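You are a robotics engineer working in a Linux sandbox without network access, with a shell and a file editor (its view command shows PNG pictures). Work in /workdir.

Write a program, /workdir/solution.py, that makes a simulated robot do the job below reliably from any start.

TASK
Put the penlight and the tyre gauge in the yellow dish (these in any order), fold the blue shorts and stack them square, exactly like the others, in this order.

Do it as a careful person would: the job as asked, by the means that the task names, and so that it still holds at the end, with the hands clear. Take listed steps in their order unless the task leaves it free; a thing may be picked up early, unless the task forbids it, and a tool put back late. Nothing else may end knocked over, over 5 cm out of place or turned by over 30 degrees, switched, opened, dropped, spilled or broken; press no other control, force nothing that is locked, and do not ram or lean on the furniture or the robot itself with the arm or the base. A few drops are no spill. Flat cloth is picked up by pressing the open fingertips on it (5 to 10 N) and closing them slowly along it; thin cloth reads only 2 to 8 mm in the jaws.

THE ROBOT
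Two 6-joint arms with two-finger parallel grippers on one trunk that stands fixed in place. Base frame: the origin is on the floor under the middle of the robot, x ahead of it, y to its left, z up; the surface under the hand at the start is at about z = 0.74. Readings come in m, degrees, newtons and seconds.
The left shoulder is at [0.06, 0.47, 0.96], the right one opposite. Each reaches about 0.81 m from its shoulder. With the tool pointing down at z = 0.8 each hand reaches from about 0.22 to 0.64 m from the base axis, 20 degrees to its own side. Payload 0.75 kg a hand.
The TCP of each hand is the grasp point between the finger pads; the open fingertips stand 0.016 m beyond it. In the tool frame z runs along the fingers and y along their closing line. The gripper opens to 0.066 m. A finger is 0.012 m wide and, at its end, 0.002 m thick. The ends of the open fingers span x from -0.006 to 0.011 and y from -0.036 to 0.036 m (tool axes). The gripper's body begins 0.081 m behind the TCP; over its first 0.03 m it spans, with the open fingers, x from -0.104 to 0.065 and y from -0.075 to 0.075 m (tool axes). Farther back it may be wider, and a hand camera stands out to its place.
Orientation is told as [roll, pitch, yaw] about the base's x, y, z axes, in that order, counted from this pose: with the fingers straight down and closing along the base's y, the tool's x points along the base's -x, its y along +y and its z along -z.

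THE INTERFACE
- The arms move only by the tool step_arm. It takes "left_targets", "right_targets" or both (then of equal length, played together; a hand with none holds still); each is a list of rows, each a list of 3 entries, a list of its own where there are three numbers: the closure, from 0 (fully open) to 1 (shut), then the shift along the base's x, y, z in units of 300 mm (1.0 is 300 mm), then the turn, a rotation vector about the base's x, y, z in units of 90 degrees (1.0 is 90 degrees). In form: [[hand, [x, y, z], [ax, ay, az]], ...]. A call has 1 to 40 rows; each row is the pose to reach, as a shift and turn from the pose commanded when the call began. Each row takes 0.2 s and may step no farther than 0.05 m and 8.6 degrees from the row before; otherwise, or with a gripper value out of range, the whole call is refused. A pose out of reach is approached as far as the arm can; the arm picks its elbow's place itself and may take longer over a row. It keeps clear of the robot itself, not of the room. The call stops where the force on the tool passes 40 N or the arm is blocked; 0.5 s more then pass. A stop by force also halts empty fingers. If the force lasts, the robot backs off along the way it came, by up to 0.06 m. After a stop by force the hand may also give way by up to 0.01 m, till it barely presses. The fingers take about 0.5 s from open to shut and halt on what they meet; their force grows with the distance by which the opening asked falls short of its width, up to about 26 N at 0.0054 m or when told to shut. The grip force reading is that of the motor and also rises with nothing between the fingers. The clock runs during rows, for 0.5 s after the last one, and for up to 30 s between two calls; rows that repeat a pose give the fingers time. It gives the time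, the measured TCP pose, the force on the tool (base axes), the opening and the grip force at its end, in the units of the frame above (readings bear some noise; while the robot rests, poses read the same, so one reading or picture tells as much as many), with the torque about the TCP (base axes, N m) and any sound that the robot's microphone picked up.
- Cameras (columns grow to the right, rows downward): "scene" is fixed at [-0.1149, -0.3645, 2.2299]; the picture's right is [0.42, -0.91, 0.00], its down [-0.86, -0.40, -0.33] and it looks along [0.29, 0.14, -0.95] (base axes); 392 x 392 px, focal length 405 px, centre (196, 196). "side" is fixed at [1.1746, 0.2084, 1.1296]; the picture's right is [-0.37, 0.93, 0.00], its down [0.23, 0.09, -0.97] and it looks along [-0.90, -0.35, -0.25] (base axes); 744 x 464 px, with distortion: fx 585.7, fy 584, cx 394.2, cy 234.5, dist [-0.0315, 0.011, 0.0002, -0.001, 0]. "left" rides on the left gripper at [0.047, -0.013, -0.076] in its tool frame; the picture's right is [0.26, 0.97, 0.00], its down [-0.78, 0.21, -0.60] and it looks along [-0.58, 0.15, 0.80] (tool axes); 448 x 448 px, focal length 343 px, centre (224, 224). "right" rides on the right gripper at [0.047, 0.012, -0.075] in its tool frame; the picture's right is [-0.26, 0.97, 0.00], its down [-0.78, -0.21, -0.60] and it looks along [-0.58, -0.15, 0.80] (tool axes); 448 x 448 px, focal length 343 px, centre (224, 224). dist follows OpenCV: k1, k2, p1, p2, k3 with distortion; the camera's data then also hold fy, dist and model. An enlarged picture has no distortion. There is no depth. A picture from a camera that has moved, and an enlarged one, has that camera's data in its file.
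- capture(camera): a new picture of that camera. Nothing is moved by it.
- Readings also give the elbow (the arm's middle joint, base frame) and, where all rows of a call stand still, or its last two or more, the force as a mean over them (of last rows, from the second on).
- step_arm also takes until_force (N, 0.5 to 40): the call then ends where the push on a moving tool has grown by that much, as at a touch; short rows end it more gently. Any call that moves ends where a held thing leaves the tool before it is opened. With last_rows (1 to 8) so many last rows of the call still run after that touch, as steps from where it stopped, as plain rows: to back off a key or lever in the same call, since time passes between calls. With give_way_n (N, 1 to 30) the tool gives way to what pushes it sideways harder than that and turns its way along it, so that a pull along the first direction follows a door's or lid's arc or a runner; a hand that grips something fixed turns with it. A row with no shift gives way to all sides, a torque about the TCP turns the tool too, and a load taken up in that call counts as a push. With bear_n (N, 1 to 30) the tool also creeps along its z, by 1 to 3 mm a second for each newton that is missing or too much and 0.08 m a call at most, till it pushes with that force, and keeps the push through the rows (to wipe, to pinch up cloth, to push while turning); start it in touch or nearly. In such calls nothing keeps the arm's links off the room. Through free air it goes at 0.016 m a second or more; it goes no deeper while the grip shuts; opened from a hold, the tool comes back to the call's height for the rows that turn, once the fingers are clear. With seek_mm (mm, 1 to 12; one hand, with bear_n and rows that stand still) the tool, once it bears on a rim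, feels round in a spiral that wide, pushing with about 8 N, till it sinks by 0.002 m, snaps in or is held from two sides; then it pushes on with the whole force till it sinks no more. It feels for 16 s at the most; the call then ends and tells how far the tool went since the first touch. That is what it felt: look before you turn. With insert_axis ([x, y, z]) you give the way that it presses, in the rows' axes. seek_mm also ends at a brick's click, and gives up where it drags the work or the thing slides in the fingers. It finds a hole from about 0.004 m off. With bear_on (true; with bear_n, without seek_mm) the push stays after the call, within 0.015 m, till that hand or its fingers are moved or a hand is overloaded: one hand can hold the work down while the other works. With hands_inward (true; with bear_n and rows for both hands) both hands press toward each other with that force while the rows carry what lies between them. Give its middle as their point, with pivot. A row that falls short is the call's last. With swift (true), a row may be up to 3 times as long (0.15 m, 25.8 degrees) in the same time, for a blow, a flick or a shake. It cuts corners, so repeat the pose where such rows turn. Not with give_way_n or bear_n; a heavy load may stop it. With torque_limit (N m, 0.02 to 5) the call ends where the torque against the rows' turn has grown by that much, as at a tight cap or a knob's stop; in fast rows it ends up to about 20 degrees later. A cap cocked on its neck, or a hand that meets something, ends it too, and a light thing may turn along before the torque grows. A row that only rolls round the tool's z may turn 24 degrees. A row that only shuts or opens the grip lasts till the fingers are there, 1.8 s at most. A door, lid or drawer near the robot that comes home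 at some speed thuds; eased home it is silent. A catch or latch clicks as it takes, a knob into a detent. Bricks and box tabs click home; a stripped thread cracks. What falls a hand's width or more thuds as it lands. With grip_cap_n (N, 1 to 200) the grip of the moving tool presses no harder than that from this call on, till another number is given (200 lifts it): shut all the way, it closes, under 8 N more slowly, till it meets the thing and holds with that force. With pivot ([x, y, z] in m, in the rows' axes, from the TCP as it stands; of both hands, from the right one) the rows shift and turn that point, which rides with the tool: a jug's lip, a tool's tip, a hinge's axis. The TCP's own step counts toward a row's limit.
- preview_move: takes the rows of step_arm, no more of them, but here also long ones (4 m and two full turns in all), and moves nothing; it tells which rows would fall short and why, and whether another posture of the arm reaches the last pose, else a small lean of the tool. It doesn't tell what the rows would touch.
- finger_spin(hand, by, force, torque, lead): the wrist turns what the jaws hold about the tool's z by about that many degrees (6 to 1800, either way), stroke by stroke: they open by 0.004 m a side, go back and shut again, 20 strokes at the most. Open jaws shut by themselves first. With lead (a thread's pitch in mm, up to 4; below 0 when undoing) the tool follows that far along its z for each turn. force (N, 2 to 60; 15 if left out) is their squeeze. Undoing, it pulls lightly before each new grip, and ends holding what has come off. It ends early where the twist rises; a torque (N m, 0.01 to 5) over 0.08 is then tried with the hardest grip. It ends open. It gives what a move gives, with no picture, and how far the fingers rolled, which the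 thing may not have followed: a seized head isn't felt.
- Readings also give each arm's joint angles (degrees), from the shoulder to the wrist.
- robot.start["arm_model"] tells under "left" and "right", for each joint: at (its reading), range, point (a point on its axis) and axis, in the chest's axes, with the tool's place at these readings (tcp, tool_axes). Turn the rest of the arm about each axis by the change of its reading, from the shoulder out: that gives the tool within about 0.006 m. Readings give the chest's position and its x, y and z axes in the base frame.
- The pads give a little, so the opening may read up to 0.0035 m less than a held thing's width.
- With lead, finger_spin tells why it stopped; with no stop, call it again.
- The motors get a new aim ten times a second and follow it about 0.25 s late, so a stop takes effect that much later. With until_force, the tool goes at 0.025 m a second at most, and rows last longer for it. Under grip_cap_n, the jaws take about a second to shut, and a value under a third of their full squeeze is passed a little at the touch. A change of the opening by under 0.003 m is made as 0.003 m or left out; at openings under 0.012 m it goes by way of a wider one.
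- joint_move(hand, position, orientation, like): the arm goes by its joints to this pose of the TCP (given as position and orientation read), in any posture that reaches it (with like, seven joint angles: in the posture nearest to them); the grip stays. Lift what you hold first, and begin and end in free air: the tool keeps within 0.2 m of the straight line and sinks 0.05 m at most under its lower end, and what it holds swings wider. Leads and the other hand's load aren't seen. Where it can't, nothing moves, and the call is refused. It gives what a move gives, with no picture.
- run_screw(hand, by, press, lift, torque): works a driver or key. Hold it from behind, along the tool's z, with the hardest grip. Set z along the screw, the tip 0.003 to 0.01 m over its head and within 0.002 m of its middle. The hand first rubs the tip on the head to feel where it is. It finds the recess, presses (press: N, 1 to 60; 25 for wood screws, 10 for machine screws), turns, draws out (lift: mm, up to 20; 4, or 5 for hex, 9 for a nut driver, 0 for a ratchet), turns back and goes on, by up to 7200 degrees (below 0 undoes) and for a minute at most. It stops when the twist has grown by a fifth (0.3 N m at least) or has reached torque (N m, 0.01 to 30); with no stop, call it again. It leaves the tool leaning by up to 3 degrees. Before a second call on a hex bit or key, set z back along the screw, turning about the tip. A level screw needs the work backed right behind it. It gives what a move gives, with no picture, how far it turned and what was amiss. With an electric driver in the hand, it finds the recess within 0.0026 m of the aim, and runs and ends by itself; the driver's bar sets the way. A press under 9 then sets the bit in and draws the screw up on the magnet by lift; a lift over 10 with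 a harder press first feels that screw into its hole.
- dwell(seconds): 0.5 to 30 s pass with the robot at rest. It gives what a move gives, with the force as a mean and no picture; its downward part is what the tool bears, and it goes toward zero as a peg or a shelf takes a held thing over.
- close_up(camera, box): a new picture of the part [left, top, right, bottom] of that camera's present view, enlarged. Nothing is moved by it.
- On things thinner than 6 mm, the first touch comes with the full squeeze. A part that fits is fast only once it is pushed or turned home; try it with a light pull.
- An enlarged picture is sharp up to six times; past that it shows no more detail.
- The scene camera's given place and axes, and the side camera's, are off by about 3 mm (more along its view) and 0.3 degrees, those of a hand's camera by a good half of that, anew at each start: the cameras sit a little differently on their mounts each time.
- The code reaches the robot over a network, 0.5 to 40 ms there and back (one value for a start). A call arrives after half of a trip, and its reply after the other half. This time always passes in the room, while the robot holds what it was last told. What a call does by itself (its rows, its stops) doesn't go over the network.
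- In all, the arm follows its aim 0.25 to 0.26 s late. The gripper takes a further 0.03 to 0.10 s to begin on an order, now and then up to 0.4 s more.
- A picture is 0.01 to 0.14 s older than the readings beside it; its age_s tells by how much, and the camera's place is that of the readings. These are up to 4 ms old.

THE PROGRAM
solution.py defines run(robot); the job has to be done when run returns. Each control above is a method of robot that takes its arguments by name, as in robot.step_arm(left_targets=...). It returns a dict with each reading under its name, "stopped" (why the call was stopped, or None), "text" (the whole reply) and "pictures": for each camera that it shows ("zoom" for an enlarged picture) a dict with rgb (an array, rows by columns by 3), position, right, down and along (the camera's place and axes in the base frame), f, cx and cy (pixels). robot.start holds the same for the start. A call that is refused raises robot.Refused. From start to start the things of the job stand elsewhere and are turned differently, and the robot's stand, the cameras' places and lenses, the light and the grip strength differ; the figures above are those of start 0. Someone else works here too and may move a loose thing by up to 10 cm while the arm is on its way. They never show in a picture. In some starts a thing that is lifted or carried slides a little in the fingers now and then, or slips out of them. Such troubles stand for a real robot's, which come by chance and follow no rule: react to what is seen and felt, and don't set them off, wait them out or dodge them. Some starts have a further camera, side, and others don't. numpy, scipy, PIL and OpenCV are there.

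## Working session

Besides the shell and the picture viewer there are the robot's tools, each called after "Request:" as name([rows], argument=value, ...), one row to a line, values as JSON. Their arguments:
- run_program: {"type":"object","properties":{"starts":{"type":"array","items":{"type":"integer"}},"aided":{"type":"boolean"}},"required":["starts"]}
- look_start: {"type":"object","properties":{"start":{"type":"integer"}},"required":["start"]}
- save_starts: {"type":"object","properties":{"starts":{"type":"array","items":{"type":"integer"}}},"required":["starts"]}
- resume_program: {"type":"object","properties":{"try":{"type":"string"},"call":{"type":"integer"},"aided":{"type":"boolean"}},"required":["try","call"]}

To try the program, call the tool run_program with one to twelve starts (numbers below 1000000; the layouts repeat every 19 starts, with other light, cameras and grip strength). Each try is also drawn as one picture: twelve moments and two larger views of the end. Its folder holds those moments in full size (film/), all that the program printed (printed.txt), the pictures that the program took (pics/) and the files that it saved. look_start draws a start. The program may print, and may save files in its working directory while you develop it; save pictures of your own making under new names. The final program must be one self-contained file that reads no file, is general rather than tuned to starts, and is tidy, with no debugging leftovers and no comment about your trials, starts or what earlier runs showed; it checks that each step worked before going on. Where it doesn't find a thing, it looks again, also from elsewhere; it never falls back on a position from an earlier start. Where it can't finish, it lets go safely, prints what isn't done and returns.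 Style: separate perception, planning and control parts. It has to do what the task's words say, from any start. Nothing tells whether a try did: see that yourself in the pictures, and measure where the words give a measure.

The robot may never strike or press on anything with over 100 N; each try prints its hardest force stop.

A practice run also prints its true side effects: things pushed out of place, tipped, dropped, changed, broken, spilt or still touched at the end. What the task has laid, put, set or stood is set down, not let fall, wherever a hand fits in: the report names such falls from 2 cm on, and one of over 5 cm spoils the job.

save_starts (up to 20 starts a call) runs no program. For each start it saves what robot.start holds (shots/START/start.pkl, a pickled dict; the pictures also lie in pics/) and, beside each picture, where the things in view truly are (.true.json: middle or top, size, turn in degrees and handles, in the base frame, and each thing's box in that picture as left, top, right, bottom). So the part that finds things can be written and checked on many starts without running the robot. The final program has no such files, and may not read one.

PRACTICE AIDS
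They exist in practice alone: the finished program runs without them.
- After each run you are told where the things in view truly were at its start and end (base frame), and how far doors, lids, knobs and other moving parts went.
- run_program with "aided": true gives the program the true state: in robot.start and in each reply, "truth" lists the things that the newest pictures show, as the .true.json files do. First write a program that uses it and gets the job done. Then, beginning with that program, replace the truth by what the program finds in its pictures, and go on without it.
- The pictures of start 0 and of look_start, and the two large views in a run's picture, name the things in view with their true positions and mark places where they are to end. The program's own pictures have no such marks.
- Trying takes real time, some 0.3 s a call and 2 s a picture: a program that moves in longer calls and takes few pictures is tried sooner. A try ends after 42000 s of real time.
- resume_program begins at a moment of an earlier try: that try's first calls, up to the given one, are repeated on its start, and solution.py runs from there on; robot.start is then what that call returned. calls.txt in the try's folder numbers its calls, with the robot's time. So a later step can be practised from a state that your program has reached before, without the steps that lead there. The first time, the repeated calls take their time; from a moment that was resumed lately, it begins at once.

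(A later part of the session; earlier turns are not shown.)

```bash
cd /workdir && cat src/a_plans.py src/b_cloth.py
```

```text
# ----------------------------------------------------------------------------
# Planning: places for the rigid things
# ----------------------------------------------------------------------------

def touches(box, point, margin):
    return bool((np.abs(box.frame.local(point)) < np.array([box.length, box.width]) / 2 + margin).all())


def lies_in(thing, dish):
    ends = thing.frame.world([(-thing.length / 2, 0), (thing.length / 2, 0)])
    return all(touches(dish, end, -0.005) for end in ends)


def picking_hand(thing):
    return "right" if distance(thing.frame.origin, SHOULDER["right"]) < 0.595 else "left"


def relay_place(table, tray, neighbour):
    """A free place near the table's edge that both hands reach."""
    places = [np.array([max(table.near + x, 0.275), y]) for x in (0.06, 0.09, 0.12) for y in np.arange(-0.1, 0.06, 0.02)]

    def cost(place):
        crowding = 0.3 * (touches(tray, place, 0.06) + touches(neighbour, place, 0.06))
        return max(distance(place, SHOULDER["left"]), distance(place, SHOULDER["right"]) + 0.02) + crowding

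    return Frame(min(places, key=cost), 90.0)


def way_past(tray, start, end):
    """Points on the straight way between two others, drawn towards the robot where the tray stands in it."""
    points = [(start + share * (end - start))[:2] for share in SHARES]
    for point in points:
        while touches(tray, point, 0.05) and point[0] > 0.25:
            point[0] -= 0.01
    return points


def tray_aside(table, tray):
    """The nearest place for the tray that leaves room for the shorts and keeps them in the left hand's reach."""
    rim = Frame(np.zeros(2), tray.frame.angle).world(along_outline(rectangle(tray.length, tray.width), 0.02))
    steps = np.stack(np.meshgrid(np.arange(0, 0.36, 0.01), np.arange(0, 0.36, 0.01)), -1).reshape(-1, 2)
    places = tray.frame.origin + steps
    x, y = np.moveaxis(places[:, None] + rim, -1, 0)
    in_the_way = np.maximum(0.29 - y, np.minimum(0.43 - y, table.front + 0.33 - x)).max(axis=1)
    off_table = y.max(axis=1) - (table.left - 0.01)
    too_far = np.linalg.norm(places - SHOULDER["left"][:2], axis=1) - 0.70
    cost = np.linalg.norm(steps, axis=1) + np.clip([5 * in_the_way, 20 * off_table, 20 * too_far], 0, None).sum(axis=0)
    return places[np.argmin(cost)]


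def place_in_dish(dish, neighbour):
    """Where a thing goes in the dish's frame: beside its neighbour, if that lies there."""
    side = np.sign(dish.frame.local(neighbour.frame.origin)[1]) if lies_in(neighbour, dish) else 1.0
    return np.array([0.0, -0.017 * side])


# ----------------------------------------------------------------------------
# Planning: the cloth's way
# ----------------------------------------------------------------------------

FAR_REACH = 0.71


def leftmost_reach(x, reach=FAR_REACH):
    """How far to the left the right hand gets at this distance ahead."""
    return SHOULDER["right"][1] + np.sqrt(max(reach ** 2 - (x - SHOULDER["right"][0]) ** 2, 0))


def room_ahead(frame, half_span, reach):
    """How far ahead of a frame both hands get, side by side."""
    rooms = []
    for hand in HANDS:
        behind, aside = frame.local(SHOULDER[hand]) - (0, SIDE[hand] * half_span)
        rooms.append(behind + np.sqrt(max(reach ** 2 - aside ** 2, 0)))
    return min(rooms)


def two_handed(frame, half_span, stations, yaws, ground=TABLE):
    """Places for both hands, side by side, at stations (ahead, height) of a frame."""
    return [{hand: (at(frame.world((ahead, SIDE[hand] * half_span)), ground + height), yaws[hand] + frame.angle)
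             for hand in HANDS} for ahead, height in stations]


def outward_lay(hems, waist):
    """Stations that draw the hanging shorts away from the robot; what does not fit in between is laid in a pleat."""
    stations = [(hems, LENGTH + 0.07), (hems + 0.01, LENGTH - 0.01), (hems + 0.12, LENGTH - 0.055), (hems + 0.25, 0.30)]
    if waist - hems < LENGTH - 0.03:
        stations.append((waist - 0.22, 0.21))
    return stations + [(waist - 0.035, 0.055), (waist, 0.035)]


def inward_lay(drop, start):
    """Stations that brush the edge of hanging cloth over the ground and then draw it down towards the robot."""
    return [(start, drop + 0.07), (start - 0.015, drop + 0.015), (start - 0.09, drop - 0.03), (0.04, 0.06), (0.0, 0.03)]


# ----------------------------------------------------------------------------
# Planning: the pile's way
# ----------------------------------------------------------------------------

PILE_MIDDLE = np.array([0.13, -0.145])
PILE_GYRATION = 0.125


def pile_offset(frame, goal):
    """How far the pile's outline is from where it should be."""
    return np.linalg.norm(frame.world(FOLDED) - goal.world(FOLDED), axis=1).max()


def pile_aside(table, pile, dish, line):
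    """Where the pile leaves room for the shorts when they lie along a line."""
    if pile.world(FOLDED)[:, 1].max() < line - 0.30:
        return pile
    behind_dish = dish.frame.origin[0] + dish.width / 2 + 0.035
    return Frame(np.array([max(pile.origin[0], behind_dish), max(line - 0.32, table.right + 0.30)]), 0.0)


def stacking_place(table, dish):
    """Where both hands reach over the pile, clear of the dish."""
    places = [Frame(np.array([x, 0.0]), 10.0) for x in max(table.near - 0.025, 0.26) + np.arange(0, 0.15, 0.01)]
    return next((place for place in places if not any(touches(dish, point, 0.015) for point in place.world(along_outline(FOLDED)))),
                places[0])


def pile_motions(angle, holds, paths, dish):
    """While points of the pile follow paths: its last headings, how errors of heading grow, and how far it shoves the dish."""
    holds, paths = holds @ (1, 1j), paths @ (1, 1j)
    arms = holds - PILE_MIDDLE @ (1, 1j)
    angles, growth = [np.radians(angle) + np.zeros(len(holds))], 0.0
    for step in np.diff(paths).T:
        moment = step * np.conj(arms * np.exp(1j * angles[-1])) / (PILE_GYRATION ** 2 + np.abs(arms) ** 2)
        angles.append(angles[-1] + moment.imag)
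        growth = growth - moment.real
    angles = np.stack(angles, axis=1)
    rim = dish.frame.world(along_outline(rectangle(dish.length, dish.width), 0.05)) @ (1, 1j)
    local = (rim - paths[..., None]) * np.exp(-1j * angles[..., None]) + holds[:, None, None]
    overlap = np.minimum(local.real + 0.02, 0.175 - np.abs(local.imag + 0.15)).max(axis=-1)
    return np.degrees(angles[:, -1]), np.exp(growth), overlap


def plan_drag(frame, goal, dish):
    """The path for a fingertip on the pile that brings it closest to a goal, past the dish."""
    spots = [(x, y) for x in np.arange(0.035, 0.24, 0.025) for y in -np.arange(0.035, 0.26, 0.025) if x < 0.17 or y > -0.16]
    bends = [(0.5, 0.0)] + [(share, bulge) for share in (0.15, 0.5, 0.85) for bulge in (0.04, 0.08, 0.14)]
    holds = np.repeat(spots, len(bends), axis=0)
    shares, bulges = np.tile(bends, (len(spots), 1)).T[..., None]
    starts, ends = frame.world(holds), goal.world(holds)
    vias = starts + shares * (ends - starts) + bulges * (1, 0)
    paths = np.concatenate([np.linspace(starts, vias, 10, endpoint=False, axis=1), np.linspace(vias, ends, 11, axis=1)], axis=1)
    angles, growth, overlap = pile_motions(frame.angle, holds, paths, dish)
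    shove = (overlap.max(axis=1) - overlap[:, [0, -1]].max(axis=1).clip(0, 0.02)).clip(0)
    reach = np.linalg.norm(paths - SHOULDER["right"][:2], axis=-1).max(axis=1)
    cost = np.abs(angles - goal.angle) + 2 * growth + 30 * bulges[:, 0] + 1500 * shove
    cost += 30 * (reach - 0.58).clip(0) + 3000 * (reach - FAR_REACH).clip(0)
    best = np.argmin(cost)
    return [starts[best], vias[best], ends[best]]


Push = namedtuple("Push", "hand side hold start way length")
# Places on the pile's sides, each with the heading that leads into the pile.
PUSH_SPOTS = ([(x, 0, -90) for x in np.arange(0.03, 0.24, 0.025)] + [(0, -y, 0) for y in np.arange(0.045, 0.23, 0.025)]
              + [(0.272, -y, 180) for y in (0.045, 0.095, 0.145)] + [(x, -0.29, 90) for x in (0.07, 0.1, 0.13, 0.16)])
PUSHES = np.array([(*spot, skew, length) for spot in PUSH_SPOTS for skew in (-15, 0, 15)
                   for length in (0.008, 0.018, 0.035, 0.06, 0.1, 0.15)])
PUSH_RUN_UP = 0.035
PUSH_HEIGHT = TABLE + 0.008


def wrist_reach(hand, points, headings):
    """How far from the shoulder the wrist has to be for pushes with the fingers pointing their way."""
    offsets = (points - SHOULDER[hand][:2]) @ (1, 1j)
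    leans = headings + wrapped(np.angle(offsets, deg=True) - headings).clip(-65, 65)
    return np.abs(offsets - 0.135 * np.exp(1j * np.radians(leans)))


def turned(points, angles):
    products = points @ (1, 1j) * np.exp(1j * np.radians(angles))
    return np.stack([products.real, products.imag], axis=-1)


def pile_misses(origins, angles, goal):
    """How badly poses of the pile miss a goal; what lies beyond it is hard to draw back."""
    offsets = origins + turned(PILE_MIDDLE, angles) - goal.world(PILE_MIDDLE)
    gaps = np.linalg.norm(offsets, axis=-1)
    return gaps + 3 * (gaps - 0.015).clip(0, 0.04) + offsets[..., 0].clip(0) + 0.002 * np.abs(angles - goal.angle)


def first_push(frame, goal, dish, barred, depth=8, breadth=80):
    """Searches for a series of pushes that takes the pile to a goal past the dish, and gives the first one's number or -1."""
    origins, angles, costs, firsts = frame.origin[None], np.array([frame.angle]), np.zeros(1), None
    ranking = [(pile_misses(*frame, goal) - 0.003, -1)]
    for _ in range(depth):
        states, moves = (grid.ravel() for grid in np.indices((len(angles), len(PUSHES))))
        holds, (sides, skews, lengths) = PUSHES[moves, :2], PUSHES[moves, 2:].T
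        headings = angles[states] + sides + skews
        starts, ways = origins[states] + turned(holds, angles[states]), direction(headings).T
        run_ups, ends = starts - PUSH_RUN_UP * ways, starts + lengths[:, None] * ways
        reach = np.min([np.maximum(wrist_reach(hand, run_ups, headings), wrist_reach(hand, ends, headings)) for hand in HANDS], axis=0)
        angles, _, overlap = pile_motions(angles[states], holds, np.linspace(starts, ends, 5, axis=1), dish)
        origins, firsts = ends - turned(holds, angles), moves if firsts is None else firsts[states]
        misses = pile_misses(origins, angles, goal)
        costs = costs[states] + 0.003 + 0.03 * misses + 0.00005 * np.abs(skews) + 0.3 * (reach - 0.57).clip(0)
        costs += 3 * (overlap[:, 1:].max(axis=1) + 0.12 * lengths - overlap[:, 0].clip(0.016)).clip(0)
        blocked = (np.abs(dish.frame.local(run_ups)) < np.array([dish.length, dish.width]) / 2 + 0.025).all(axis=1)
        blocked |= (reach > 0.585) | (run_ups[:, 0] < PLATFORM_EDGE + 0.05) | (origins[:, 0] < min(frame.origin[0], 0.26) - 0.02)
        costs += 10 * (blocked | np.isin(firsts, barred))
        order = np.argsort(costs + misses)
        ranking.append(((costs + misses)[order[0]], firsts[order[0]]))
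        cells = np.rint(np.column_stack([origins[order] / 0.035, angles[order] / 10])) @ (1, 1e3, 1e6)
        kept = order[np.sort(np.unique(cells, return_index=True)[1])[:breadth]]
        origins, angles, costs, firsts = origins[kept], angles[kept], costs[kept], firsts[kept]
    return min(ranking)[1]


def plan_push(frame, goal, dish):
    """The next push towards a goal that a hand can make, or None."""
    barred = []
    for _ in range(25):
        barred.append(first_push(frame, goal, dish, barred))
        if barred[-1] < 0:
            break
        x, y, side, skew, length = PUSHES[barred[-1]]
        start, way = frame.world((x, y)), direction(frame.angle + side + skew)
        path = [at(start + step * way, PUSH_HEIGHT) for step in (-PUSH_RUN_UP, length)]
        costs = {hand: path_options(hand, path, way)[1].min(initial=np.inf) for hand in HANDS}
        hand = min(costs, key=costs.get)
        if np.isfinite(costs[hand]):
            return Push(hand, side, np.array([x, y]), start, way, length)
    return None


Tip = namedtuple("Tip", "point inward sharpness")


def cloth_tips(view, cloth, bare, radius=0.022):
    """Corners of the cloth's silhouette that stand out over bare ground."""
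    size = int(radius / view.cell)
    disk = cv2.getStructuringElement(cv2.MORPH_ELLIPSE, (2 * size + 1,) * 2).astype(np.float32)
    cloth = view.grown(view.grown(cloth, -0.003), 0.003)
    share = cv2.filter2D((bare & ~cloth).astype(np.float32), -1, disk / disk.sum())
    share *= cloth & ~ndimage.binary_erosion(cloth)
    peaks = (share > 0.53) & (share < 0.8) & (share == ndimage.maximum_filter(share, 2 * size))
    return [Tip(point, unit(view.points[cloth & view.within(point, radius)].mean(axis=0) - point), sharpness)
            for point, sharpness in zip(view.points[peaks], share[peaks])]


def tip_near(view, point, radius=0.03):
    """The cloth's corner close to where it is expected, or None."""
    cloth = view.coloured("blue")
    tips = cloth_tips(view, cloth, view.seen, 0.016)
    tips = [tip for tip in tips if distance(tip.point, point) < radius]
    return max(tips, key=lambda tip: tip.sharpness - 4 * distance(tip.point, point), default=None)


def run_end(view, mask, start, way, longest):
    """How far a patch goes on from a point in it."""
    steps = np.arange(0, longest, view.cell)
    inside = view.sample(mask, start + steps[:, None] * way)
    return longest if inside.all() else steps[np.argmin(inside)]


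def inner_hem_corners(view, cloth, guess):
    """The corners of the left and right leg beside the gap between them, or None."""
    brightness = view.channels[2]
    size = int(0.014 / view.cell) | 1
    cloth = cloth & (brightness > 0.68 * ndimage.grey_closing(brightness, (size, size)))
    cloth = view.grown(view.grown(cloth, -0.003), 0.003)
    local = guess.local(view.points)
    across = cv2.morphologyEx(cloth.astype(np.uint8), cv2.MORPH_CLOSE, np.ones((int(0.08 / view.cell) | 1, 1), np.uint8),
                              borderType=cv2.BORDER_CONSTANT, borderValue=0) > 0
    gap = across & ~cloth & view.seen & (np.abs(local[..., 1]) < 0.08) & (np.abs(local[..., 0]) < 0.14)
    labels, count = ndimage.label(ndimage.binary_dilation(gap))
    patches = [gap & (labels == label) for label in range(1, count + 1)]
    gap = max(patches, key=lambda patch: np.ptp(local[patch][:, 0]), default=None)
    if gap is None or np.ptp(local[gap][:, 0]) < 0.015:
        return None
    points = local[gap]
    end = points[:, 0].max()
    mouth = points[np.abs(points[:, 0] - max(end - 0.018, points[:, 0].min())) < 0.004]
    corners = []
    for side, edge in ((1, mouth[:, 1].max()), (-1, mouth[:, 1].min())):
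        start = guess.world((mouth[0, 0], edge + side * 0.013))
        corners.append(guess.world((mouth[0, 0] + run_end(view, cloth, start, direction(guess.angle), 0.06), edge)))
    return np.array(corners)


def far_edge(view, cloth):
    """The middle and the heading of the cloth's farthest edge."""
    xs = view.points[..., 0]
    box = view.box(cloth & (xs > np.percentile(xs[cloth], 99) - 0.07))
    frame = Frame(box.frame.origin, wrapped(box.frame.angle + 90, 180))
    start = frame.world((-0.03, 0))
    return Frame(start + direction(frame.angle) * run_end(view, cloth, start, direction(frame.angle), 0.1), frame.angle)


def fit_garment(view, mask, outline, angles, hidden=None):
    """Fits an outline to a patch of cloth, trying it at several headings."""
    centre = view.points[mask].mean(axis=0)
    middle = along_outline(outline).mean(axis=0)
    return fit_outline(view, mask, outline, [Frame(Frame(centre, angle).world(-middle), angle) for angle in angles], hidden)
```

```bash
cd /workdir && cat src/b_perception.py src/d_things.py
```

```text
# ----------------------------------------------------------------------------
# Perception
# ----------------------------------------------------------------------------

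Box = namedtuple("Box", "frame length width")
Table = namedtuple("Table", "near left right front")
Look = namedtuple("Look", "colour height length width")

LOOKS = {
    "penlight": Look("red", 0.018, 0.066, 0.024),
    "tyre gauge": Look("green", 0.016, 0.069, 0.024),
    "dish": Look("yellow", 0.025, 0.150, 0.104),
}
TRAY_HEIGHT = 0.045

COLOURS = {
    "blue": lambda red, green, blue: blue - red > 0.16 * (blue + 10),
    "red": lambda red, green, blue: red > 1.65 * np.maximum(green, blue) + 5,
    "green": lambda red, green, blue: green > 1.17 * np.maximum(red, blue) + 3,
    "yellow": lambda red, green, blue: (blue < 0.66 * np.minimum(red, green)) & (green > 0.6 * red) & (red > 80),
}
# Corners of a wedge that encloses a finger, from its inner face in the tool frame.
FINGER = np.array([(x, y, z) for z, xs, ys in ((0.017, (-0.007, 0.012), (-0.001, 0.004)),
                                               (-0.055, (-0.028, 0.028), (-0.001, 0.028))) for x in xs for y in ys])
HELD_THING = np.array([(x, y, z) for x in (-0.05, 0.05) for y in (-0.015, 0.015) for z in (-0.006, 0.016)])


def project(picture, points):
    """Pixels (column, row) of points in the base frame, and their depths."""
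    offset = np.asarray(points, float) - picture["position"]
    depth = offset @ picture["along"]
    scale = picture["f"] / np.maximum(depth, 1e-3)
    return np.stack([picture["cx"] + scale * (offset @ picture["right"]),
                     picture["cy"] + scale * (offset @ picture["down"])], -1), depth


def gripper_silhouette(picture, position, axes, opening, holding):
    """The pixels of a hand camera's picture that its own fingers cover, and the thing that they hold."""
    covered = np.zeros(picture["rgb"].shape[:2], np.uint8)
    for corners in [(FINGER + (0, opening / 2, 0)) * (1, side, 1) for side in (1, -1)] + [HELD_THING] * holding:
        pixels, _ = project(picture, position + corners @ axes.T)
        cv2.fillConvexPoly(covered, cv2.convexHull(pixels.astype(np.int32)), 1)
    return covered


class TopView:
    """A picture laid out on a level plane; columns run along x and rows along y."""

    def __init__(self, picture, centre, half, z=TABLE, cell=0.002, covered=None):
        self.picture, self.cell, self.z = picture, cell, z
        self.eye = np.asarray(picture["position"])
        self.centre = np.asarray(centre, float)[:2]
        self.origin = self.centre - half
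        steps = np.arange(int(2 * half / cell) + 1) * cell
        xs, ys = np.meshgrid(self.origin[0] + steps, self.origin[1] + steps)
        self.points = np.stack([xs, ys], -1)
        pixels, depth = project(picture, np.stack([xs, ys, np.full_like(xs, z)], -1))
        pixels = (pixels - 0.5).astype(np.float32)
        rows, columns = picture["rgb"].shape[:2]
        self.framed = (depth > 0.02) & (pixels >= 0).all(-1) & (pixels <= (columns - 1, rows - 1)).all(-1)
        self.seen = self.framed if covered is None else self.framed & (cv2.remap(covered, pixels, None, cv2.INTER_NEAREST) == 0)
        self.rgb = cv2.remap(picture["rgb"].astype(np.float32), pixels, None, cv2.INTER_LINEAR,
                             borderMode=cv2.BORDER_REPLICATE)
        self.channels = np.moveaxis(cv2.GaussianBlur(self.rgb, (0, 0), 0.8), -1, 0)

    def world(self, pixels):
        return self.origin + np.asarray(pixels, float) * self.cell

    def pixels(self, points):
        return (np.asarray(points, float)[..., :2] - self.origin) / self.cell

    def sample(self, image, points):
        columns, rows = np.moveaxis(np.clip(np.rint(self.pixels(points)).astype(int), 0, len(image) - 1), -1, 0)
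        return image[rows, columns]

    def coloured(self, colour):
        return COLOURS[colour](*self.channels) & self.seen

    def warmth(self):
        red, _, blue = self.channels
        return (red - blue) / (red + blue + 10)

    def within(self, point, radius):
        return np.linalg.norm(self.points - np.asarray(point)[:2], axis=-1) < radius

    def grown(self, mask, margin):
        """The mask, widened by a margin or narrowed by a negative one."""
        if margin < 0:
            return ndimage.distance_transform_edt(mask) * self.cell > -margin
        return ndimage.distance_transform_edt(~mask) * self.cell <= margin if mask.any() else mask

    def area(self, mask):
        return mask.sum() * self.cell ** 2

    def beneath(self, depth):
        """Where the points at this depth under the plane appear."""
        return self.points + (self.eye[:2] - self.points) * depth / (self.eye[2] - self.z + depth)

    def behind(self, z):
        """What the view's points hide, or show, on the plane at another height."""
        return self.points + (self.points - self.eye[:2]) * (self.z - z) / (self.eye[2] - self.z)

    def top_face(self, mask, height):
        """The silhouette of an upright thing without the sides that the camera sees."""
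        return mask & self.sample(mask | ~self.seen, self.beneath(height))

    def box(self, mask):
        """The smallest rectangle round a patch, headed along its length."""
        centre, sides, angle = cv2.minAreaRect(np.argwhere(mask)[:, ::-1].astype(np.float32))
        frame = Frame(self.world(centre), wrapped(angle + (90 if sides[1] > sides[0] else 0), 180))
        return Box(frame, (max(sides) + 1) * self.cell, (min(sides) + 1) * self.cell)


def largest_patch(mask):
    labels, count = ndimage.label(mask)
    return labels == 1 + np.argmax(np.bincount(labels.ravel())[1:]) if count else mask


def fit_outline(view, mask, corners, guesses, hidden=None):
    """The frame in which an outline best matches a patch, and the mean distance between their edges."""
    clear = view.grown(view.seen if hidden is None else view.seen & ~hidden, -3 * view.cell)
    edge = (mask ^ ndimage.binary_erosion(mask)) & clear
    if not edge.any():
        return guesses[0], np.inf
    gaps = ndimage.distance_transform_edt(~edge) * view.cell * np.where(mask, -1, 1) - view.cell / 2
    outline = along_outline(corners)
    middle = outline.mean(axis=0)

    def misfit(pose, shown):
        points = Frame(pose[:2], pose[2] * 500).world(outline[shown] - middle)
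        return ndimage.map_coordinates(gaps, view.pixels(points).T[::-1], order=1, mode="nearest")

    def refined(frame):
        for _ in range(3):
            shown = view.sample(clear, frame.world(outline))
            if shown.sum() < 10:
                return frame, np.inf
            guess = np.array([*frame.world(middle), frame.angle / 500])
            fit = optimize.least_squares(lambda pose: np.append(misfit(pose, shown), 0.3 * (pose - guess)), guess,
                                         loss="soft_l1", f_scale=0.003, x_scale=0.01, max_nfev=25)
            frame = Frame(Frame(fit.x[:2], fit.x[2] * 500).world(-middle), wrapped(fit.x[2] * 500))
        return frame, float(np.abs(fit.fun).mean())

    return min(map(refined, guesses), key=lambda result: result[1])


def table_patch(view):
    """The table's top, with all that stands on it, and the warmth of its colour."""
    warmth, brightness = view.warmth(), view.channels[0]
    ahead = view.seen & view.within((0.55, 0.0), 0.35) & (warmth > 0.04)
    usual = np.median(warmth[ahead])
    bare = view.seen & (np.abs(warmth - usual) < 0.5 * usual) & (brightness > 0.6 * np.median(brightness[ahead]))
    bare = largest_patch(view.grown(bare, -0.015))
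    hull = cv2.convexHull(np.argwhere(view.grown(bare, 0.015))[:, ::-1].astype(np.int32))
    return cv2.fillConvexPoly(np.zeros(bare.shape, np.uint8), hull, 1) > 0, usual


def find_thing(view, name, allowed=True):
    """The rectangle round a thing that is known by its colour, or None unless it shows as a whole."""
    look = LOOKS[name]
    mask = view.coloured(look.colour) & allowed
    mask = mask & largest_patch(view.grown(mask, 0.006))
    mask = view.top_face(ndimage.binary_fill_holes(mask), look.height if name == "dish" else 0.0)
    if mask.sum() < 3:
        return None
    box = view.box(mask)
    whole = 0.8 * look.length < box.length < 1.4 * look.length and look.width - 0.012 < box.width < look.width + 0.025
    return box if whole else None


def refind_dish(view, dish):
    """The dish's frame from the hand that holds a thing over it, or None if it has gone."""
    hidden = view.coloured("red") | ndimage.binary_fill_holes(view.coloured("green"))
    shown = view.seen & ~view.grown(hidden, 0.002)
    yellow = COLOURS["yellow"](*view.channels) & view.framed
    evidence = np.where(yellow, 1.0, -1.0 * shown).astype(np.float32)
    pull = 0.002 * np.linalg.norm(view.points - dish.frame.origin, axis=-1) / view.cell ** 2
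    scores = []
    for turn in np.arange(-15, 16, 3.0):
        local = Frame(view.centre, dish.frame.angle + turn).local(view.points)
        inside = (np.abs(local) < (dish.length / 2, dish.width / 2)).all(axis=-1).astype(np.float32)
        score = cv2.filter2D(evidence, -1, inside, borderType=cv2.BORDER_CONSTANT) - pull
        scores.append((score.max(), Frame(view.points.reshape(-1, 2)[np.argmax(score)], dish.frame.angle + turn)))
    score, frame = max(scores, key=lambda entry: entry[0])
    return frame if view.area(yellow) > 0.0006 and score > 0.5 * yellow.sum() - pull.max() / 2 else None


def find_tray(view, table_warmth, on_table, known=None):
    """The rectangle of the tray's rim, or None."""
    grey = view.seen & on_table & (view.warmth() < 0.6 * table_warmth)
    core = largest_patch(view.grown(ndimage.binary_fill_holes(view.grown(grey, 0.004)), -0.03))
    if not core.any():
        return None
    rim = view.top_face(view.grown(core, 0.026) | ~on_table, TRAY_HEIGHT) & view.grown(core, 0.03)
    box = view.box(rim)
    if known:
        corners = rectangle(known.length, known.width)
        box = known._replace(frame=fit_outline(view, rim, corners, [box.frame], view.grown(~on_table, 0.01))[0])
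    return box if 0.15 < box.width < box.length < 0.4 else None


class Cameras:
    def __init__(self, robot, arms):
        self.robot, self.arms = robot, arms
        self.scene = self.picture("scene")

    def picture(self, camera):
        return self.robot.capture(camera=camera)["pictures"][camera]

    def overview(self):
        return TopView(self.picture("scene"), (0.6, 0.0), 1.1, TABLE + 0.01, 0.004)

    def top_view(self, centre, half, z=TABLE, cell=0.002):
        """The surroundings of a point, from an enlarged scene picture."""
        middle, depth = project(self.scene, at(centre, z))
        size = np.array(self.scene["rgb"].shape[1::-1])
        reach = min(half * self.scene["f"] / depth, size.min() // 2)
        middle = np.clip(middle, reach, size - reach)
        box = [int(value) for value in (*(middle - reach), *(middle + reach))]
        return TopView(self.robot.close_up(camera="scene", box=box)["pictures"]["zoom"], centre, half, z, cell)

    def hand_view(self, hand, centre, half, z=TABLE, cell=0.001, holding=False):
        picture, arms = self.picture(hand), self.arms
        covered = gripper_silhouette(picture, arms.position(hand), arms.axes(hand), arms.opening(hand), holding)
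        return TopView(picture, centre, half, z, cell, covered)


# ----------------------------------------------------------------------------
# The job: finding things, and the rigid ones
# ----------------------------------------------------------------------------

class Workplace:
    """The robot at the table, and where things were last seen."""

    def __init__(self, robot):
        self.arms = Arms(robot)
        self.hands = Hands(self.arms)
        self.arms.park()
        self.cameras = Cameras(robot, self.arms)
        self.survey = self.cameras.overview()
        self.top, self.warmth = table_patch(self.survey)
        xs, ys = self.survey.points[self.top].T
        near = np.percentile(xs, 0.2) + 0.005
        self.table = Table(near, left=np.percentile(ys, 99.8), right=np.percentile(ys, 0.2), front=max(near + 0.025, 0.26))
        self.last_seen = {}
        self.tray = None
        self.pile = None

    def on_table(self, view):
        return self.survey.sample(self.top, view.behind(self.survey.z))

    def look_for(self, name):
        """Finds a small thing, first where it was last and then all over the table."""
        patch = largest_patch(self.survey.coloured(LOOKS[name].colour) & self.top)
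        hint = self.last_seen.get(name, self.survey.points[patch].mean(axis=0) if patch.any() else None)
        tiles = [(self.table.near + x, self.table.left - y) for x in (0.2, 0.55) for y in (0.3, 0.7, 1.1)]
        looks = [(self.look_from_above, hint, 0.16), (self.look_by_hand, hint, 0.2)] if hint is not None else []
        looks += [(look, tile, 0.3) for look in (self.look_from_above, self.look_by_hand) for tile in tiles]
        for look, centre, half in looks:
            box = look(name, centre, half)
            if box:
                self.last_seen[name] = box.frame.origin
                return box
        raise Setback(f"the {name} is not to be seen")

    def look_from_above(self, name, centre, half):
        self.arms.park()
        view = self.cameras.top_view(centre, half, TABLE + LOOKS[name].height)
        return find_thing(view, name, self.on_table(view))

    def look_by_hand(self, name, centre, half):
        hand = "left" if centre[1] > 0 else "right"
        position = at((np.clip(centre[0], 0.28, 0.42), centre[1]), TABLE + 0.12 + half)
        self.arms.park([other for other in HANDS if other != hand])
        self.arms.travel({hand: Goal(position, tool_axes(0.0, 18.0, 180.0), 0.0)})
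        view = self.cameras.hand_view(hand, centre, half, TABLE + LOOKS[name].height, half / 150)
        return find_thing(view, name, self.on_table(view))

    def look_at_tray(self):
        self.arms.park()
        for _ in range(2):
            view = self.cameras.overview()
            grey = view.grown(self.top & view.seen & (view.warmth() < 0.6 * self.warmth), -0.04)
            grey = largest_patch(grey & (view.points[..., 1] > self.table.left - 0.6))
            if grey.any():
                view = self.cameras.top_view(view.points[grey].mean(axis=0), 0.27, TABLE + TRAY_HEIGHT)
                box = find_tray(view, self.warmth, self.on_table(view), self.tray)
                if box:
                    self.tray = box
                    return box
        raise Setback("the tray is not to be seen")

    def look_at_pile(self, expected=None):
        """Finds the pile: where it is expected, or else as the largest blue patch that is not in the tray."""
        self.arms.park()
        expected = expected or self.pile
        if expected:
            centre = expected.world(PILE_MIDDLE)
        else:
            view = self.cameras.overview()
            patch = largest_patch(view.coloured("blue") & self.top & ~view.within(self.tray.frame.origin, 0.22))
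            if view.area(patch) < 0.02:
                raise Setback("the pile is not to be seen")
            centre = view.points[patch].mean(axis=0)
        view = self.cameras.top_view(centre, 0.27, PILE_TOP)
        mask = largest_patch(view.coloured("blue") & view.grown(self.on_table(view), 0.06) & view.within(centre, 0.26))
        face = view.top_face(mask, PILE_TOP - TABLE - 0.01)
        angle = expected.angle if expected else 0.0
        frame, misfit = fit_garment(view, face, FOLDED, (angle - 20, angle, angle + 20))
        if misfit > 0.02:
            raise Setback("the pile is not to be seen")
        self.pile, self.pile_view, self.pile_mask = frame, view, mask
        return frame

    def cloth_in(self, view):
        """The shorts in a scene view, and the pile's silhouette, against which they do not show."""
        pile = self.pile_view.sample(self.pile_view.grown(self.pile_mask, 0.004), view.behind(self.pile_view.z))
        return largest_patch(view.coloured("blue") & ~pile & self.on_table(view)), pile


class Tidier:
    """Puts the small things in the dish and shifts the tray."""

    CARRY_HEIGHT = TABLE + 0.045

    def __init__(self, workplace):
        self.workplace = workplace
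        self.arms, self.hands, self.cameras = workplace.arms, workplace.hands, workplace.cameras

    def put_in_dish(self, name, other):
        """Works on until the thing is seen in the dish; the left hand passes on what the right cannot reach."""
        for _ in range(8):
            thing, dish, neighbour = map(self.workplace.look_for, (name, "dish", other))
            if lies_in(thing, dish):
                return
            hand = picking_hand(thing)
            if self.pick_up(hand, name, thing.frame):
                relay = relay_place(self.workplace.table, self.workplace.tray, neighbour)
                if hand == "left":
                    self.set_down(hand, relay)
                else:
                    self.lay_in(dish, place_in_dish(dish, neighbour), relay)
            self.workplace.last_seen[name] = self.arms.position(hand)[:2]
        raise Setback(f"the {name} does not get into the dish")

    def pick_up(self, hand, name, frame):
        for _ in range(3):
            self.hands.hover({hand: Pinch(at(frame.origin, TABLE), frame.angle + 90, 0.052, 45)}, height=0.06, setback=0.025)
            seen = find_thing(self.cameras.hand_view(hand, frame.origin, 0.16, TABLE + LOOKS[name].height), name)
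            if seen is None:
                return False
            moved = distance(seen.frame.origin, frame.origin) > 0.022 or abs(wrapped(seen.frame.angle - frame.angle, 180)) > 12
            frame = seen.frame
            if not moved:
                break
        if not moved and self.hands.lower(hand, at(frame.origin, TABLE)) < 0.012:
            self.hands.shut([hand])
            if self.hands.holds_thing(hand):
                self.arms.shift({hand: 0.05 * UP}, step=0.025)
                if self.hands.holds_thing(hand):
                    return True
        self.hands.let_go(hand)
        return False

    def carry(self, hand, frame):
        """Carries the held thing low over the table to a place, and tells whether it is still held."""
        arms = self.arms
        point = at(frame.origin, self.CARRY_HEIGHT)
        axes = arms.orient({hand: point}, {hand:
                                         pinch_options(hand, point, frame.angle + 90, 0, tilt=tilt_of(arms.axes(hand)))})[hand]
        goal = Goal(point - FINGERTIP * axes[:, 2], axes)
        points = way_past(self.workplace.tray, arms.aim[hand].position, goal.position)
        poses = poses_along(hand, arms.aim[hand], goal, points, goal.position[2] + 0.005)
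        if arms.move(*({hand: pose} for pose in poses)) and self.hands.holds_thing(hand):
            return True
        if self.hands.holds_thing(hand):
            self.hands.lower(hand, at(arms.position(hand), TABLE + 0.004))
        self.hands.let_go(hand)
        return False

    def set_down(self, hand, frame):
        if self.carry(hand, frame):
            self.hands.lower(hand, at(frame.origin, TABLE + 0.003))
            self.hands.let_go(hand, 0.025)

    def lay_in(self, dish, offset, relay):
        """Lays the held thing in the dish, or back on the table if the dish has gone."""
        for _ in range(3):
            if not self.carry("right", Frame(dish.frame.world(offset), dish.frame.angle)):
                return
            view = self.cameras.hand_view("right", dish.frame.origin, 0.15, TABLE + LOOKS["dish"].height, 0.0015, True)
            frame = refind_dish(view, dish)
            if frame is None:
                break
            along, across = dish.frame.local(frame.origin)
            if abs(along) < 0.045 and abs(across) < 0.02:
                self.hands.lower("right", at(dish.frame.world(offset + (0, across)), TABLE + 0.009))
                return self.hands.let_go("right")
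            dish = dish._replace(frame=frame)
        self.set_down("right", relay)

    def slide_tray(self, goal):
        """Slides the tray to a place by its left wall."""
        for _ in range(3):
            tray = self.workplace.look_at_tray()
            if distance(tray.frame.origin, goal) < 0.025:
                return
            wall = at(tray.frame.world((0, tray.width / 2)), TABLE + TRAY_HEIGHT - 0.018)
            line = tray.frame.angle + 90
            if max(goal[0], tray.frame.origin[0]) > 0.67:
                wall, line = at(tray.frame.world((-tray.length / 2, 0)), wall[2]), tray.frame.angle
            self.hands.hover({"left": Pinch(wall, line, 0.036, 0)}, height=0.06)
            if self.hands.lower("left", wall) < 0.01:
                self.hands.shut(["left"])
                if self.arms.opening("left") > 0.0008:
                    self.arms.shift({"left": at(goal - tray.frame.origin, 0.003)}, step=0.025)
            self.hands.let_go("left", 0.025)
        raise Setback("the tray does not slide to its place")

    def slide_pile(self, goal, tolerance):
        """Drags the pile to a place with a fingertip."""
        dish = self.workplace.look_for("dish")
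        for _ in range(6):
            if pile_offset(self.workplace.pile, goal) < tolerance:
                return
            self.hands.drag("right", [at(point, PILE_TOP) for point in plan_drag(self.workplace.pile, goal, dish)])
            self.workplace.look_at_pile(goal)
        raise Setback("the pile does not slide to its place")

    def push_stack(self, goal):
        """Pushes the pile by its sides, which leaves what lies on top alone, and learns where they touch the fingers."""
        workplace, dish, play = self.workplace, self.workplace.look_for("dish"), {}
        for _ in range(16):
            push = plan_push(workplace.pile, goal, dish)
            if push is None or pile_offset(workplace.pile, goal) < 0.01:
                break
            end = push.start + (push.length + play.get(push.side, -0.008)) * push.way
            reached = self.hands.push(push.hand, at(push.start - PUSH_RUN_UP * push.way, PUSH_HEIGHT), at(end, PUSH_HEIGHT))
            pile = workplace.look_at_pile(Frame(workplace.pile.origin + push.length * push.way, workplace.pile.angle))
            moved = (pile.world(push.hold) - push.start) @ push.way
            play[push.side] = np.clip((reached[:2] - push.start) @ push.way - moved, -0.02, 0.02)
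        if pile_offset(workplace.pile, goal) > 0.04:
            raise Setback("the pile does not get back to its place")
```

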